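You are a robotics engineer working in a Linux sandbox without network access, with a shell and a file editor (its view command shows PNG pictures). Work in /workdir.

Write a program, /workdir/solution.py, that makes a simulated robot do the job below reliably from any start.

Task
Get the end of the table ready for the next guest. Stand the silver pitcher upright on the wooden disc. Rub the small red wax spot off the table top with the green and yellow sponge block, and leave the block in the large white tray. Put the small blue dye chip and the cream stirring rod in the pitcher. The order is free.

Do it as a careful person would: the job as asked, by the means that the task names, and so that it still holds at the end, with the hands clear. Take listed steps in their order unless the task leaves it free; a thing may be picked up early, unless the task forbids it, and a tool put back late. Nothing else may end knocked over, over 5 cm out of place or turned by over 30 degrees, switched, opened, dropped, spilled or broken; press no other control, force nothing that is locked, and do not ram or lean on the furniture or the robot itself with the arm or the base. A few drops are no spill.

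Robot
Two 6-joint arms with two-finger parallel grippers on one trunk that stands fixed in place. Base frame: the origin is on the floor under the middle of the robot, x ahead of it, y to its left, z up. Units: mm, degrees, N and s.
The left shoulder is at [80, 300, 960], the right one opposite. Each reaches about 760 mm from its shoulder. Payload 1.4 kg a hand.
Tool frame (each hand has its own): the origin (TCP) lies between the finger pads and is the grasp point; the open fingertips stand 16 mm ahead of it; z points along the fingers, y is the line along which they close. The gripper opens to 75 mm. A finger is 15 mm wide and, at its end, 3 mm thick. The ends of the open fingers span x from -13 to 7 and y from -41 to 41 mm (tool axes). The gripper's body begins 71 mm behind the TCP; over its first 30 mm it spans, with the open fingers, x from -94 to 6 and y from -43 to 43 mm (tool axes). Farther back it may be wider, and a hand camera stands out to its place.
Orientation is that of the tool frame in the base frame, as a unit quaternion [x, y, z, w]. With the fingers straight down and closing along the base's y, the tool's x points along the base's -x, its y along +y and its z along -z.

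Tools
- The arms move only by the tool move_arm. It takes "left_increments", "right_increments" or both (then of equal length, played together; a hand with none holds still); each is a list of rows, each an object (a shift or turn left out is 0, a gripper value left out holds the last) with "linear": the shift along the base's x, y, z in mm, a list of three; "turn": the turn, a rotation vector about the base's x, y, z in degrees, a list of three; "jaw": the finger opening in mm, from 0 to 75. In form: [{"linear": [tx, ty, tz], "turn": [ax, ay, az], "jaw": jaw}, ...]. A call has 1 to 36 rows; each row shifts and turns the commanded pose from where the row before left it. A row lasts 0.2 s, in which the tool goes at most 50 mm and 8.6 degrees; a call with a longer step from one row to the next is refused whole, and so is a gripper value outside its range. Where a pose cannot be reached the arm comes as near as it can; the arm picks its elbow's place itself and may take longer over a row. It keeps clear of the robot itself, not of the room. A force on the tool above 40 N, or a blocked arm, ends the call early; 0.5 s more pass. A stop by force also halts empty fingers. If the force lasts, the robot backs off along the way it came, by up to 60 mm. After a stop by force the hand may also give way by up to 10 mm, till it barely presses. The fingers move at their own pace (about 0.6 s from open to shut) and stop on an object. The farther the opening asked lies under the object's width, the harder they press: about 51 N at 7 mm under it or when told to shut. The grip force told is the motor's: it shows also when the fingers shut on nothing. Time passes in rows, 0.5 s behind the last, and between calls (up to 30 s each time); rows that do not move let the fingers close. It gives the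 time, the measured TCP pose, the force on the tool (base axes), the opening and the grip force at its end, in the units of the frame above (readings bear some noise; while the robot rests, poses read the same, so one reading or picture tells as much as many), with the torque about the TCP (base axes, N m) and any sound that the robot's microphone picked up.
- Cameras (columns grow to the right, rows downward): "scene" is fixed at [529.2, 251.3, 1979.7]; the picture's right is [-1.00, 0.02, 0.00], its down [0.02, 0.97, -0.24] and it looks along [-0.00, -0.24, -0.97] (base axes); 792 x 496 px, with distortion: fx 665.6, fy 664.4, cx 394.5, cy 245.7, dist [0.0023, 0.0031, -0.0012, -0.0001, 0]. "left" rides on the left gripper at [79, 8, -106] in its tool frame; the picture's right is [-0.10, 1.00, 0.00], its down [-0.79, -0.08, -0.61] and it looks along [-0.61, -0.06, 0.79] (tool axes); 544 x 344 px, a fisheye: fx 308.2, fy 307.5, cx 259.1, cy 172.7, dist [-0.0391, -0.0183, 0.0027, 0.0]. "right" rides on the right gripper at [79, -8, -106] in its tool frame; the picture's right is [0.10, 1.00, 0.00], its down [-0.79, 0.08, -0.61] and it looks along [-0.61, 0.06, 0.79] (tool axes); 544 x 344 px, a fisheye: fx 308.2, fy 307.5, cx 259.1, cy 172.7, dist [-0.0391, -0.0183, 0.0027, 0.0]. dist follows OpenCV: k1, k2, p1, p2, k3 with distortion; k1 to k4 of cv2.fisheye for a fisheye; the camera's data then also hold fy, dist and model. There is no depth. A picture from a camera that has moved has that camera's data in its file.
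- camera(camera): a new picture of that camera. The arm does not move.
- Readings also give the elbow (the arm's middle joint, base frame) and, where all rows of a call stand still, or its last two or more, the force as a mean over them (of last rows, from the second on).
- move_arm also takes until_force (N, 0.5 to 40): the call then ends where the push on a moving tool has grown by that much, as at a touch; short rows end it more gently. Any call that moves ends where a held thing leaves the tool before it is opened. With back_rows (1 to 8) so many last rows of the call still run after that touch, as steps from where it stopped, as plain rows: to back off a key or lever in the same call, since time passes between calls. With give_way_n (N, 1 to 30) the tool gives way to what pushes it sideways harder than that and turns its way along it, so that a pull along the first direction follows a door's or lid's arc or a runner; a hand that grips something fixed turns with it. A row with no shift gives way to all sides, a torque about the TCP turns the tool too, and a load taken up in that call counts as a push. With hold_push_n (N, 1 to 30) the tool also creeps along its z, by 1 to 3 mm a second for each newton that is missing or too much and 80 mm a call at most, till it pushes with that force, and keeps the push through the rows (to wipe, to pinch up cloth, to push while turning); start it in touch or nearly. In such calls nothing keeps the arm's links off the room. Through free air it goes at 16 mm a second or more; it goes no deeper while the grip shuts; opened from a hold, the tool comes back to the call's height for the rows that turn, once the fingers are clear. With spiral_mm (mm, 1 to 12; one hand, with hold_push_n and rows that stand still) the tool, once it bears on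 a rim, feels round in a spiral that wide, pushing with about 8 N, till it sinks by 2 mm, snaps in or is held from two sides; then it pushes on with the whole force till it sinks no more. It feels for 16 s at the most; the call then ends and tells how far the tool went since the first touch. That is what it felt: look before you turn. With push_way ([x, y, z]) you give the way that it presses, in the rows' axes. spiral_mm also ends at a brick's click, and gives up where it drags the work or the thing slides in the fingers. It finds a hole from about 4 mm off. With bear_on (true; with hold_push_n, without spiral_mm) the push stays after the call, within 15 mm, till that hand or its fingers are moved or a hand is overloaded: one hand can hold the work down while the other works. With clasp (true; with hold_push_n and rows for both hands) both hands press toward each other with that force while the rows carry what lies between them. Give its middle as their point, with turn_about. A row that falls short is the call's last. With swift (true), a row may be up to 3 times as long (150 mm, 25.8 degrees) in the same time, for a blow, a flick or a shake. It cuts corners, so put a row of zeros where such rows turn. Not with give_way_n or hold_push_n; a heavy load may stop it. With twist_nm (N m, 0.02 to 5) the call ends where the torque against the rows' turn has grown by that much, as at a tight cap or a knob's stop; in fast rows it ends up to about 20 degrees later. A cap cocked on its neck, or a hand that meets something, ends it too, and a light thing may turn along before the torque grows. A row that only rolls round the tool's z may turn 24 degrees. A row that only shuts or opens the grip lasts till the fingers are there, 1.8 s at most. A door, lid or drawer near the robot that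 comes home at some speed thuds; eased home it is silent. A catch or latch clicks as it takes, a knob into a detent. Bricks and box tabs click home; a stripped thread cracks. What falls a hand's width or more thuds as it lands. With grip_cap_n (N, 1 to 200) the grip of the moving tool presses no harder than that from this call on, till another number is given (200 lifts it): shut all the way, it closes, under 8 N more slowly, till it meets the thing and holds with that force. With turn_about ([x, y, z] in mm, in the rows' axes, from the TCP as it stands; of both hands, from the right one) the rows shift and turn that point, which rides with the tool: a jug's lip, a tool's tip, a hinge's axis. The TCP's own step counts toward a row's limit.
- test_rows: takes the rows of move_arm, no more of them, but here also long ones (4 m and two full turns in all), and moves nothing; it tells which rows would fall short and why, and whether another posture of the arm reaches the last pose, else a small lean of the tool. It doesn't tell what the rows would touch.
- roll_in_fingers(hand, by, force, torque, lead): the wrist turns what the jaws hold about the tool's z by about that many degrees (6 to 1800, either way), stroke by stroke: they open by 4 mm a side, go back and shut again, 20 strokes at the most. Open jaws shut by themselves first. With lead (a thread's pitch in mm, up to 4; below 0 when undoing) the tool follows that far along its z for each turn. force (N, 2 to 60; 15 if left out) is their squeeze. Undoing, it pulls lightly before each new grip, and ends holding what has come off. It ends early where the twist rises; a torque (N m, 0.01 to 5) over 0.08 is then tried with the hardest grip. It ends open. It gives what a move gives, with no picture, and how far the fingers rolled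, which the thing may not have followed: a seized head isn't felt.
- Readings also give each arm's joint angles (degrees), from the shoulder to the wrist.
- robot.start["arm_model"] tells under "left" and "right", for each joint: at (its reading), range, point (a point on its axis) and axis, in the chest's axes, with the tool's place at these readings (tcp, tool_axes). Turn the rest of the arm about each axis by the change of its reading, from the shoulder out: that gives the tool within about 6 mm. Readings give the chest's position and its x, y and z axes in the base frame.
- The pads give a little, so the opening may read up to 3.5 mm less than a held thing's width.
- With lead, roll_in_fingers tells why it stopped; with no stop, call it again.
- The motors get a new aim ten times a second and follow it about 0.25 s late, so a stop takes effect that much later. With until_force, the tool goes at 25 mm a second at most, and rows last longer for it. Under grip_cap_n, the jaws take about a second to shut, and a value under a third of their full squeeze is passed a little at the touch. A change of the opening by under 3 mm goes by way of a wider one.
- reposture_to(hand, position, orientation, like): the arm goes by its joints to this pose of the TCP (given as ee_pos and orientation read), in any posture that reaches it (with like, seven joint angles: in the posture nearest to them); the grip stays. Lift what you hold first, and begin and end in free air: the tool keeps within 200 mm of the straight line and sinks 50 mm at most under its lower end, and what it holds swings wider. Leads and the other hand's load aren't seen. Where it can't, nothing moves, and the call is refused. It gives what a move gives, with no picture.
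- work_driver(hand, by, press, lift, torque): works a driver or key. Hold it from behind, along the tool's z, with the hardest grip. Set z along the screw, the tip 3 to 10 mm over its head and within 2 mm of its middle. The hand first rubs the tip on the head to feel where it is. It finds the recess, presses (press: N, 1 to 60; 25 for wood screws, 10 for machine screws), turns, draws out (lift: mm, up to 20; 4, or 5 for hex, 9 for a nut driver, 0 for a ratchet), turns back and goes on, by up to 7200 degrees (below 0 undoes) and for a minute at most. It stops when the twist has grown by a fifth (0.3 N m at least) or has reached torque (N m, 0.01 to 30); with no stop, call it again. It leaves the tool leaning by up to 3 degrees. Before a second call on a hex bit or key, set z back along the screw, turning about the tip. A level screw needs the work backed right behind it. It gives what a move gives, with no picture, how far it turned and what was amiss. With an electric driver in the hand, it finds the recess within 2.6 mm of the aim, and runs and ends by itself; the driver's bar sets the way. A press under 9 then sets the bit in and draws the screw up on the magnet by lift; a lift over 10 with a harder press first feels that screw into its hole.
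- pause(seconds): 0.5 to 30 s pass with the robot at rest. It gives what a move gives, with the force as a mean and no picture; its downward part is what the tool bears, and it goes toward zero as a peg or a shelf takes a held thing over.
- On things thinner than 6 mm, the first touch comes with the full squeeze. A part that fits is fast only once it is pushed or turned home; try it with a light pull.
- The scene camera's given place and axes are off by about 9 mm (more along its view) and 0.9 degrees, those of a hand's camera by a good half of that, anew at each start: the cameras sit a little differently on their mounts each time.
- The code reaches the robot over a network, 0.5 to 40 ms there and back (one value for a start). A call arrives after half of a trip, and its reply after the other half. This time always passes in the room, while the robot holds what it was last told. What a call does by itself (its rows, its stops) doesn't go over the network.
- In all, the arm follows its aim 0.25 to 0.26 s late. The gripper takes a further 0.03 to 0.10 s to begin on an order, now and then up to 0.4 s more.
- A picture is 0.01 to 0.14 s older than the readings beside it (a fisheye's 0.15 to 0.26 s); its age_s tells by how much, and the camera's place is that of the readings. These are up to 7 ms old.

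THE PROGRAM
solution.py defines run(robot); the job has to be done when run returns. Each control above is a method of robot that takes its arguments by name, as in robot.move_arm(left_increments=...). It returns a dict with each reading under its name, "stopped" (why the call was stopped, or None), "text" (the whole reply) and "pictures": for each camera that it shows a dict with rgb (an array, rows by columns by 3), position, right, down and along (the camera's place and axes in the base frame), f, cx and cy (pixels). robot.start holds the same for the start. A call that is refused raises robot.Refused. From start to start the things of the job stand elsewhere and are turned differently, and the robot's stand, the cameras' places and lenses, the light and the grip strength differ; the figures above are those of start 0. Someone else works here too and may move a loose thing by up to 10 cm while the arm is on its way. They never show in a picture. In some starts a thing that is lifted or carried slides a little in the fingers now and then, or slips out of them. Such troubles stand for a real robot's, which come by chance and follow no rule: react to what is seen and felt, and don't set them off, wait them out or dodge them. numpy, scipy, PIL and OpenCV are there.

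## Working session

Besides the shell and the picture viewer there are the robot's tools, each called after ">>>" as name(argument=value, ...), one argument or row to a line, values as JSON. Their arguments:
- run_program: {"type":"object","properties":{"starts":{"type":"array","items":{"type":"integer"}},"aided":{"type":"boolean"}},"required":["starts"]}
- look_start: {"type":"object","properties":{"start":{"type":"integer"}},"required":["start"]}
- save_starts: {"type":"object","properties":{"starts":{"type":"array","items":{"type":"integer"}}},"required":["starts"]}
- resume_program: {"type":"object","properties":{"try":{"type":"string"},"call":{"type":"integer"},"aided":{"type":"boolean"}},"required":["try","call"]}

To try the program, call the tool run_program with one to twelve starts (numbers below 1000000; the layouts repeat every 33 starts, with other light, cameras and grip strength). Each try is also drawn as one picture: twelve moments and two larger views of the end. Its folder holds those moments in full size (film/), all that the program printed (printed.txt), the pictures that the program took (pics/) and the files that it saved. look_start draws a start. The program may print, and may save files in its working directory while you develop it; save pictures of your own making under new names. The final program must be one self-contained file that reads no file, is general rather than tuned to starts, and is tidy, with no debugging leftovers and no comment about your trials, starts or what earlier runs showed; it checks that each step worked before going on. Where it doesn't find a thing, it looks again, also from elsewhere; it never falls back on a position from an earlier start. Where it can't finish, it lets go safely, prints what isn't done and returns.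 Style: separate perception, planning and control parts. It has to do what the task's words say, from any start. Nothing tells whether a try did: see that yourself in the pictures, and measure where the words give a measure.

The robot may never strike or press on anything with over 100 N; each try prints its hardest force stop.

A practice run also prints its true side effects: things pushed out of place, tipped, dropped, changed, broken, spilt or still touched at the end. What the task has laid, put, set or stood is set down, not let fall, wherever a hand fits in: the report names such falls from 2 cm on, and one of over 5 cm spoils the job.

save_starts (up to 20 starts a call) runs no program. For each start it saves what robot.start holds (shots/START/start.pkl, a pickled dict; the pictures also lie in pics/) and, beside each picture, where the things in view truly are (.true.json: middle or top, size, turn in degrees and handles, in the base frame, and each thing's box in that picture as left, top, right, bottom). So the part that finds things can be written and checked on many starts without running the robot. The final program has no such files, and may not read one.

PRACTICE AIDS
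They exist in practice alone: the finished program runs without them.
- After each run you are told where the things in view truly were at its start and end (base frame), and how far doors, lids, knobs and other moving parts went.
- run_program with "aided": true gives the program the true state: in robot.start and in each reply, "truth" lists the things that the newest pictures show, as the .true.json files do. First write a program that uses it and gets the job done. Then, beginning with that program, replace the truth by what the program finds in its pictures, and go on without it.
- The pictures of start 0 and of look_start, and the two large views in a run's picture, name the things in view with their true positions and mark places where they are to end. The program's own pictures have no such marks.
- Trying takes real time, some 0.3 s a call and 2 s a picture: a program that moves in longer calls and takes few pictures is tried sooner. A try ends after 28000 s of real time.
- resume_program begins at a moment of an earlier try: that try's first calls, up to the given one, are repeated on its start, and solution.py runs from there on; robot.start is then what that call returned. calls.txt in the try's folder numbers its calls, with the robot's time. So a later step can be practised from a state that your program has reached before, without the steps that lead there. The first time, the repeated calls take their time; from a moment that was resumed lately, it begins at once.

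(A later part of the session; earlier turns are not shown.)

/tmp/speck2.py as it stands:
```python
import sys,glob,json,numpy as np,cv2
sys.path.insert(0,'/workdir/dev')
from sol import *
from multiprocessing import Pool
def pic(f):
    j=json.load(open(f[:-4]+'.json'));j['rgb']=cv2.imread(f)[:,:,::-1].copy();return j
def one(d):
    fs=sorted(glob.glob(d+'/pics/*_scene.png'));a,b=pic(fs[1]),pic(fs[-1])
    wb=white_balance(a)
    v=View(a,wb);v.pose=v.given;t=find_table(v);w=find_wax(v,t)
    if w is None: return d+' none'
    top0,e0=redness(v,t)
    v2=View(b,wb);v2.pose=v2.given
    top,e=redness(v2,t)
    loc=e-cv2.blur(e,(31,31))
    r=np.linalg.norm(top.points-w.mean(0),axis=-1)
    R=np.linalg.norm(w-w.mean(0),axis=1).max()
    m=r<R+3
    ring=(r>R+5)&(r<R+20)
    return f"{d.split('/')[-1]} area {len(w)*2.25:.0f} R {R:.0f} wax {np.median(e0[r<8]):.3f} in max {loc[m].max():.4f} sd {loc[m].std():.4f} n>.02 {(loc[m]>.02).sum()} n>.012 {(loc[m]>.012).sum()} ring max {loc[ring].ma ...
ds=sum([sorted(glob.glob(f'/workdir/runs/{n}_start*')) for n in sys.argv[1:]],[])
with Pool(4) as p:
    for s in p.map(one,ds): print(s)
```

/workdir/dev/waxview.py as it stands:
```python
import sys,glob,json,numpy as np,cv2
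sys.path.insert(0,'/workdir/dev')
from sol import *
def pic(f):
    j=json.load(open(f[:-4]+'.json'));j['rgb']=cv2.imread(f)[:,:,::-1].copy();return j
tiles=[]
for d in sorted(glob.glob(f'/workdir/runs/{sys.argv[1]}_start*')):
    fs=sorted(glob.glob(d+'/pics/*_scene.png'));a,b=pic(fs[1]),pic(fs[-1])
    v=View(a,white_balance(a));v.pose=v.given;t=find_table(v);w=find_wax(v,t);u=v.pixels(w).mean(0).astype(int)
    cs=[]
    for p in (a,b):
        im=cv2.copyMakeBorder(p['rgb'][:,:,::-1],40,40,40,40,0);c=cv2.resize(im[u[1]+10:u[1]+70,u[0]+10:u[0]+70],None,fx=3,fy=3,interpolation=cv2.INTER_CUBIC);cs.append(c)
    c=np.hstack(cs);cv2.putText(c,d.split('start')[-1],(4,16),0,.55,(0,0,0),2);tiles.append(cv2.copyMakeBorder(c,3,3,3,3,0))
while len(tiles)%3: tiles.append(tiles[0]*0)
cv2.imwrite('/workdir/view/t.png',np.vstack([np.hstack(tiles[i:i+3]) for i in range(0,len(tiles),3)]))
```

View /workdir/view/m.png

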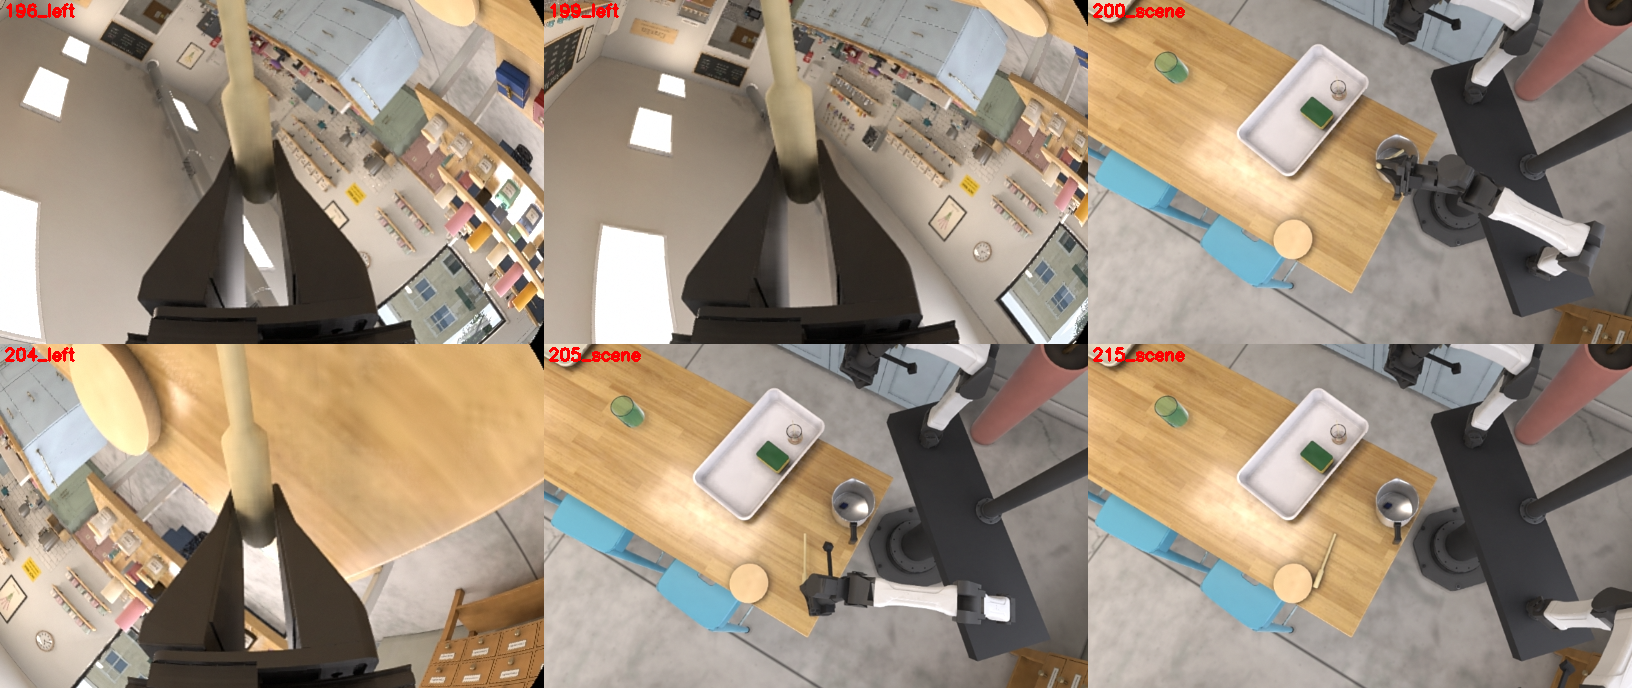

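View /workdir/runs/046_start53009/film.png

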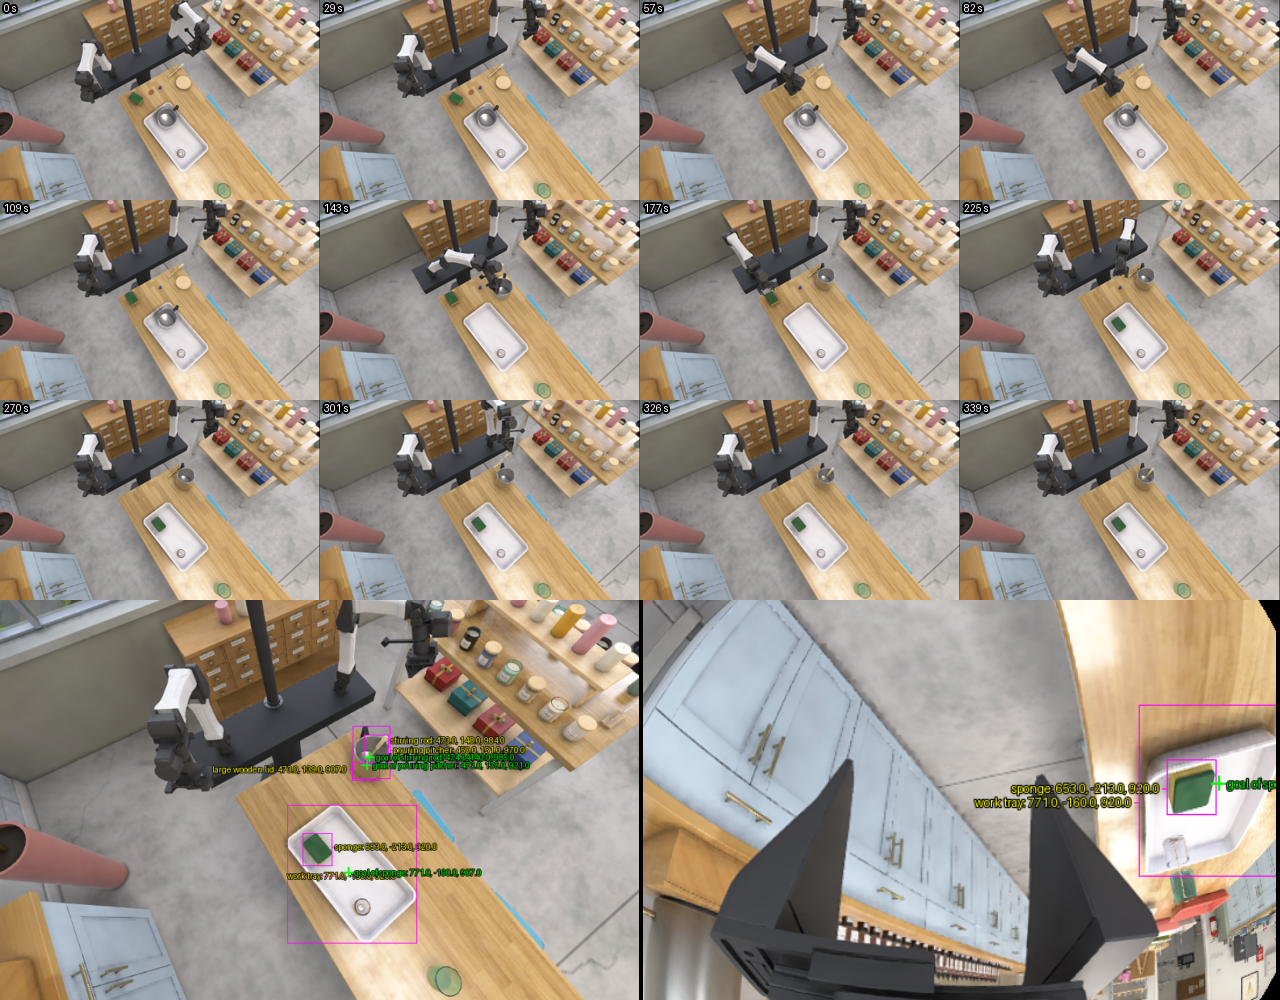

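>>> run_program(
  starts=[53012,53013,53023,53024,53025,53026,53027,53028,53029,53030,53031,53032],
)

```text
start 53012: the program ran to its end; ended at 410 s after 209 calls; force stops 0; side effects: none; picture: runs/047_start53012/film.png
truly, at the start (base frame, mm): pouring pitcher middle [821.0, -316.0, 960.0], turned -83.0 degrees; large wooden lid middle [694.0, 36.0, 907.0], turned -74.0 degrees; sponge middle [396.0, -417.0, 916.0]; work tray middle [709.0, -268.0, 920.0], turned -93.0 degrees; dye chip middle [447.0, 50.0, 906.0], turned 18.0 degrees; stirring rod middle [347.0, 57.0, 907.0], turned 180.0 degrees; extra long wick middle [592.0, -212.0, 968.0], turned -93.0 degrees; votive jar middle [592.0, -212.0, 929.0], turned -93.0 degrees
truly, at the end (base frame, mm): pouring pitcher middle [666.0, 28.0, 970.0], turned -165.0 degrees; large wooden lid middle [694.0, 36.0, 907.0], turned -74.0 degrees; sponge middle [620.0, -308.0, 920.0]; work tray middle [697.0, -270.0, 920.0], turned -93.0 degrees; dye chip middle [714.0, 28.0, 924.0], turned 9.0 degrees; stirring rod middle [695.0, 42.0, 984.0], turned 18.0 degrees; extra long wick middle [580.0, -215.0, 968.0], turned -93.0 degrees; votive jar middle [580.0, -215.0, 929.0], turned -93.0 degrees
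The job is done.

start 53013: the program ran to its end; ended at 440 s after 228 calls; force stops 0; side effects: none; picture: runs/047_start53013/film.png
truly, at the start (base frame, mm): pouring pitcher middle [828.0, -248.0, 960.0], turned -66.0 degrees; large wooden lid middle [696.0, 64.0, 907.0], turned 31.0 degrees; sponge middle [391.0, -237.0, 916.0]; work tray middle [707.0, -233.0, 920.0], turned -76.0 degrees; dye chip middle [470.0, 68.0, 906.0], turned 18.0 degrees; stirring rod middle [347.0, 157.0, 907.0], turned 180.0 degrees; extra long wick middle [579.0, -213.0, 968.0], turned -76.0 degrees; votive jar middle [579.0, -213.0, 929.0], turned -76.0 degrees
truly, at the end (base frame, mm): pouring pitcher middle [674.0, 43.0, 970.0], turned -137.0 degrees; large wooden lid middle [696.0, 64.0, 907.0], turned 31.0 degrees; sponge middle [668.0, -283.0, 920.0]; work tray middle [704.0, -235.0, 920.0], turned -78.0 degrees; dye chip middle [696.0, 25.0, 924.0], turned -82.0 degrees; stirring rod middle [702.0, 66.0, 984.0], turned 44.0 degrees; extra long wick middle [576.0, -213.0, 968.0], turned -78.0 degrees; votive jar middle [576.0, -213.0, 929.0], turned -78.0 degrees
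The job is done.

start 53023: the program ran to its end; ended at 392 s after 208 calls; force stops 0; side effects: none; picture: runs/047_start53023/film.png
truly, at the start (base frame, mm): pouring pitcher middle [641.0, -114.0, 960.0], turned 99.0 degrees; large wooden lid middle [711.0, 180.0, 907.0], turned 12.0 degrees; sponge middle [449.0, -244.0, 916.0]; work tray middle [754.0, -158.0, 920.0], turned 89.0 degrees; dye chip middle [461.0, 190.0, 906.0], turned 59.0 degrees; stirring rod middle [397.0, 207.0, 907.0], turned 180.0 degrees
truly, at the end (base frame, mm): pouring pitcher middle [684.0, 174.0, 970.0], turned -170.0 degrees; large wooden lid middle [711.0, 180.0, 907.0], turned 12.0 degrees; sponge middle [631.0, -180.0, 920.0]; work tray middle [754.0, -159.0, 920.0], turned 90.0 degrees; dye chip middle [737.0, 173.0, 924.0], turned -3.0 degrees; stirring rod middle [710.0, 170.0, 984.0], turned -91.0 degrees
The job is done.

start 53024: the program ran to its end; ended at 366 s after 189 calls; force stops 0; side effects: none; picture: runs/047_start53024/film.png
truly, at the start (base frame, mm): pouring pitcher middle [668.0, -232.0, 960.0], turned 115.0 degrees; large wooden lid middle [593.0, 28.0, 907.0], turned -22.0 degrees; sponge middle [458.0, -230.0, 916.0]; work tray middle [789.0, -244.0, 920.0], turned 105.0 degrees; dye chip middle [468.0, -35.0, 906.0], turned -116.0 degrees; stirring rod middle [397.0, 157.0, 907.0], turned 180.0 degrees
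truly, at the end (base frame, mm): pouring pitcher middle [566.0, 25.0, 970.0], turned -167.0 degrees; large wooden lid middle [593.0, 28.0, 907.0], turned -22.0 degrees; sponge middle [660.0, -235.0, 920.0]; work tray middle [789.0, -245.0, 920.0], turned 105.0 degrees; dye chip middle [602.0, 6.0, 924.0], turned -103.0 degrees; stirring rod middle [594.0, 40.0, 984.0], turned 1.0 degrees
The job is done.

start 53025: the program ran to its end; ended at 375 s after 199 calls; force stops 0; side effects: none; picture: runs/047_start53025/film.png
truly, at the start (base frame, mm): pouring pitcher middle [666.0, -97.0, 960.0], turned 100.0 degrees; large wooden lid middle [667.0, 109.0, 907.0], turned -163.0 degrees; sponge middle [488.0, -220.0, 916.0]; work tray middle [780.0, -140.0, 920.0], turned 90.0 degrees; dye chip middle [578.0, 246.0, 906.0], turned 176.0 degrees; stirring rod middle [447.0, 257.0, 907.0], turned 180.0 degrees
truly, at the end (base frame, mm): pouring pitcher middle [653.0, 133.0, 970.0], turned 121.0 degrees; large wooden lid middle [667.0, 109.0, 907.0], turned -163.0 degrees; sponge middle [658.0, -181.0, 920.0]; work tray middle [780.0, -140.0, 920.0], turned 90.0 degrees; dye chip middle [694.0, 96.0, 924.0], turned 122.0 degrees; stirring rod middle [673.0, 117.0, 984.0], turned 81.0 degrees
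The job is done.

start 53026: the program ran to its end; ended at 424 s after 213 calls; force stops 0; side effects: none; picture: runs/047_start53026/film.png
truly, at the start (base frame, mm): pouring pitcher middle [799.0, -314.0, 960.0], turned -93.0 degrees; large wooden lid middle [662.0, 71.0, 907.0], turned 130.0 degrees; sponge middle [378.0, -314.0, 916.0]; work tray middle [697.0, -247.0, 920.0], turned -103.0 degrees; dye chip middle [497.0, 123.0, 906.0], turned 50.0 degrees; stirring rod middle [347.0, 157.0, 907.0], turned 180.0 degrees
truly, at the end (base frame, mm): pouring pitcher middle [637.0, 68.0, 970.0], turned -164.0 degrees; large wooden lid middle [662.0, 71.0, 907.0], turned 130.0 degrees; sponge middle [620.0, -276.0, 920.0]; work tray middle [687.0, -246.0, 920.0], turned -102.0 degrees; dye chip middle [682.0, 39.0, 927.0], turned -75.0 degrees; stirring rod middle [668.0, 82.0, 984.0], turned 20.0 degrees; extra long wick middle [580.0, -172.0, 968.0], turned -102.0 degrees; votive jar middle [580.0, -172.0, 929.0], turned -102.0 degrees
With the chip: the pitcher has been moved.
The job is done.

start 53027: the program ran to its end; ended at 368 s after 189 calls; force stops 0; side effects: none; picture: runs/047_start53027/film.png
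truly, at the start (base frame, mm): pouring pitcher middle [604.0, -74.0, 960.0], turned 86.0 degrees; large wooden lid middle [600.0, 147.0, 907.0], turned -61.0 degrees; sponge middle [401.0, -199.0, 916.0]; work tray middle [704.0, -143.0, 920.0], turned 76.0 degrees; dye chip middle [408.0, 18.0, 906.0], turned -86.0 degrees; stirring rod middle [347.0, 207.0, 907.0], turned 180.0 degrees
truly, at the end (base frame, mm): pouring pitcher middle [614.0, 171.0, 970.0], turned 57.0 degrees; large wooden lid middle [600.0, 147.0, 907.0], turned -61.0 degrees; sponge middle [600.0, -137.0, 920.0]; work tray middle [704.0, -143.0, 920.0], turned 76.0 degrees; dye chip middle [631.0, 156.0, 924.0], turned -4.0 degrees; stirring rod middle [599.0, 158.0, 985.0], turned 68.0 degrees
The job is done.

start 53028: the program ran to its end; ended at 439 s after 228 calls; force stops 0; side effects: none; picture: runs/047_start53028/film.png
truly, at the start (base frame, mm): pouring pitcher middle [624.0, -304.0, 960.0], turned 50.0 degrees; large wooden lid middle [758.0, -65.0, 907.0], turned -49.0 degrees; sponge middle [349.0, -235.0, 916.0]; work tray middle [665.0, -418.0, 920.0], turned 40.0 degrees; dye chip middle [580.0, -20.0, 906.0], turned -56.0 degrees; stirring rod middle [640.0, 149.0, 907.0], turned 135.0 degrees; votive jar middle [705.0, -542.0, 929.0], turned 40.0 degrees; extra long wick middle [705.0, -542.0, 968.0], turned 40.0 degrees
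truly, at the end (base frame, mm): pouring pitcher middle [731.0, -65.0, 970.0], turned -171.0 degrees; large wooden lid middle [758.0, -65.0, 907.0], turned -49.0 degrees; sponge middle [558.0, -328.0, 920.0]; work tray middle [665.0, -418.0, 920.0], turned 40.0 degrees; dye chip middle [751.0, -82.0, 924.0], turned -141.0 degrees; stirring rod middle [754.0, -51.0, 984.0], turned -107.0 degrees; extra long wick middle [705.0, -542.0, 968.0], turned 40.0 degrees
The job is done.

start 53029: the program ran to its end; ended at 469 s after 239 calls; force stops 0; side effects: none; picture: runs/047_start53029/film.png
truly, at the start (base frame, mm): pouring pitcher middle [815.0, -275.0, 960.0], turned -100.0 degrees; large wooden lid middle [628.0, 126.0, 907.0], turned 63.0 degrees; sponge middle [400.0, -255.0, 916.0]; work tray middle [722.0, -196.0, 920.0], turned -110.0 degrees; dye chip middle [450.0, 90.0, 906.0], turned -47.0 degrees; stirring rod middle [347.0, 157.0, 907.0], turned 180.0 degrees
truly, at the end (base frame, mm): pouring pitcher middle [636.0, 92.0, 970.0], turned -85.0 degrees; large wooden lid middle [628.0, 126.0, 907.0], turned 63.0 degrees; sponge middle [663.0, -222.0, 920.0]; work tray middle [717.0, -198.0, 920.0], turned -109.0 degrees; dye chip middle [663.0, 127.0, 924.0], turned -23.0 degrees; stirring rod middle [626.0, 119.0, 984.0], turned -85.0 degrees
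The job is done.

start 53030: the program ran to its end; ended at 446 s after 211 calls; force stops 0; side effects: none; picture: runs/047_start53030/film.png
truly, at the start (base frame, mm): pouring pitcher middle [679.0, -35.0, 960.0], turned 102.0 degrees; large wooden lid middle [539.0, 204.0, 907.0], turned 172.0 degrees; sponge middle [387.0, -206.0, 916.0]; work tray middle [794.0, -74.0, 920.0], turned 92.0 degrees; dye chip middle [404.0, 233.0, 906.0], turned -67.0 degrees; stirring rod middle [347.0, 257.0, 907.0], turned 180.0 degrees
truly, at the end (base frame, mm): pouring pitcher middle [518.0, 194.0, 970.0], turned -160.0 degrees; large wooden lid middle [539.0, 204.0, 907.0], turned 172.0 degrees; sponge middle [679.0, -117.0, 920.0]; work tray middle [794.0, -74.0, 920.0], turned 92.0 degrees; dye chip middle [582.0, 199.0, 924.0], turned 176.0 degrees; stirring rod middle [552.0, 207.0, 984.0], turned -29.0 degrees
The job is done.

start 53031: the program ran to its end; ended at 311 s after 166 calls; force stops 0; side effects: none; picture: runs/047_start53031/film.png
truly, at the start (base frame, mm): pouring pitcher middle [649.0, -72.0, 960.0], turned 95.0 degrees; large wooden lid middle [528.0, 151.0, 907.0], turned 177.0 degrees; sponge middle [455.0, -251.0, 916.0]; work tray middle [758.0, -125.0, 920.0], turned 85.0 degrees; dye chip middle [474.0, 12.0, 906.0], turned 81.0 degrees; stirring rod middle [397.0, 207.0, 907.0], turned 180.0 degrees
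truly, at the end (base frame, mm): pouring pitcher middle [515.0, 176.0, 970.0], turned 107.0 degrees; large wooden lid middle [528.0, 151.0, 907.0], turned 177.0 degrees; sponge middle [632.0, -153.0, 920.0]; work tray middle [758.0, -125.0, 920.0], turned 85.0 degrees; dye chip middle [553.0, 140.0, 924.0], turned 127.0 degrees; stirring rod middle [528.0, 142.0, 984.0], turned -13.0 degrees
The job is done.

start 53032: the program ran to its end; ended at 375 s after 190 calls; force stops 0; side effects: none; picture: runs/047_start53032/film.png
truly, at the start (base frame, mm): pouring pitcher middle [635.0, -186.0, 960.0], turned 125.0 degrees; large wooden lid middle [690.0, 205.0, 907.0], turned 150.0 degrees; sponge middle [439.0, -189.0, 916.0]; work tray middle [756.0, -178.0, 920.0], turned 115.0 degrees; dye chip middle [461.0, 113.0, 906.0], turned -1.0 degrees; stirring rod middle [397.0, 207.0, 907.0], turned 180.0 degrees
truly, at the end (base frame, mm): pouring pitcher middle [664.0, 203.0, 970.0], turned -175.0 degrees; large wooden lid middle [690.0, 205.0, 907.0], turned 150.0 degrees; sponge middle [638.0, -211.0, 920.0]; work tray middle [756.0, -179.0, 920.0], turned 115.0 degrees; dye chip middle [724.0, 194.0, 924.0], turned 8.0 degrees; stirring rod middle [687.0, 198.0, 984.0], turned -64.0 degrees
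The job is done.
```

```bash
cd /workdir; python3 dev/waxview.py 047; python3 /tmp/speck2.py 047
python3 - <<'E'
import glob,cv2,numpy as np
for d,name in (('046_start53006','a'),('046_start53010','b'),('047_start53026','c')):
    T=[]
    for f in sorted(glob.glob(f'/workdir/runs/{d}/pics/*_scene.png'))[1:]:
        im=cv2.resize(cv2.imread(f),(330,207),interpolation=cv2.INTER_AREA);cv2.putText(im,f.split('/')[-1][:3],(4,14),0,.5,(0,0,255),2);T.append(im)
    while len(T)%6:T.append(T[0]*0)
    cv2.imwrite(f'/workdir/view/{name}.png',np.vstack([np.hstack(T[i:i+6]) for i in range(0,len(T),6)]))
E
```

```text
047_start53012 area 1379 R 25 wax 0.081 in max 0.0045 sd 0.0018 n>.02 0 n>.012 0 ring max 0.0029
047_start53013 area 1316 R 26 wax 0.076 in max 0.0042 sd 0.0015 n>.02 0 n>.012 0 ring max 0.0034
047_start53023 area 1114 R 22 wax 0.074 in max 0.0031 sd 0.0012 n>.02 0 n>.012 0 ring max 0.0019
047_start53024 area 1202 R 23 wax 0.078 in max 0.0035 sd 0.0013 n>.02 0 n>.012 0 ring max 0.0022
047_start53025 area 1224 R 23 wax 0.077 in max 0.0028 sd 0.0011 n>.02 0 n>.012 0 ring max 0.0017
047_start53026 area 1364 R 26 wax 0.076 in max 0.0036 sd 0.0014 n>.02 0 n>.012 0 ring max 0.0035
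047_start53027 area 1366 R 25 wax 0.080 in max 0.0053 sd 0.0018 n>.02 0 n>.012 0 ring max 0.0037
047_start53028 area 1384 R 25 wax 0.076 in max 0.0039 sd 0.0013 n>.02 0 n>.012 0 ring max 0.0028
047_start53029 area 1215 R 23 wax 0.078 in max 0.0034 sd 0.0012 n>.02 0 n>.012 0 ring max 0.0019
047_start53030 area 1418 R 26 wax 0.081 in max 0.0037 sd 0.0013 n>.02 0 n>.012 0 ring max 0.0026
047_start53031 area 1413 R 25 wax 0.082 in max 0.0043 sd 0.0013 n>.02 0 n>.012 0 ring max 0.0026
047_start53032 area 1474 R 27 wax 0.078 in max 0.0042 sd 0.0015 n>.02 0 n>.012 0 ring max 0.0032
```

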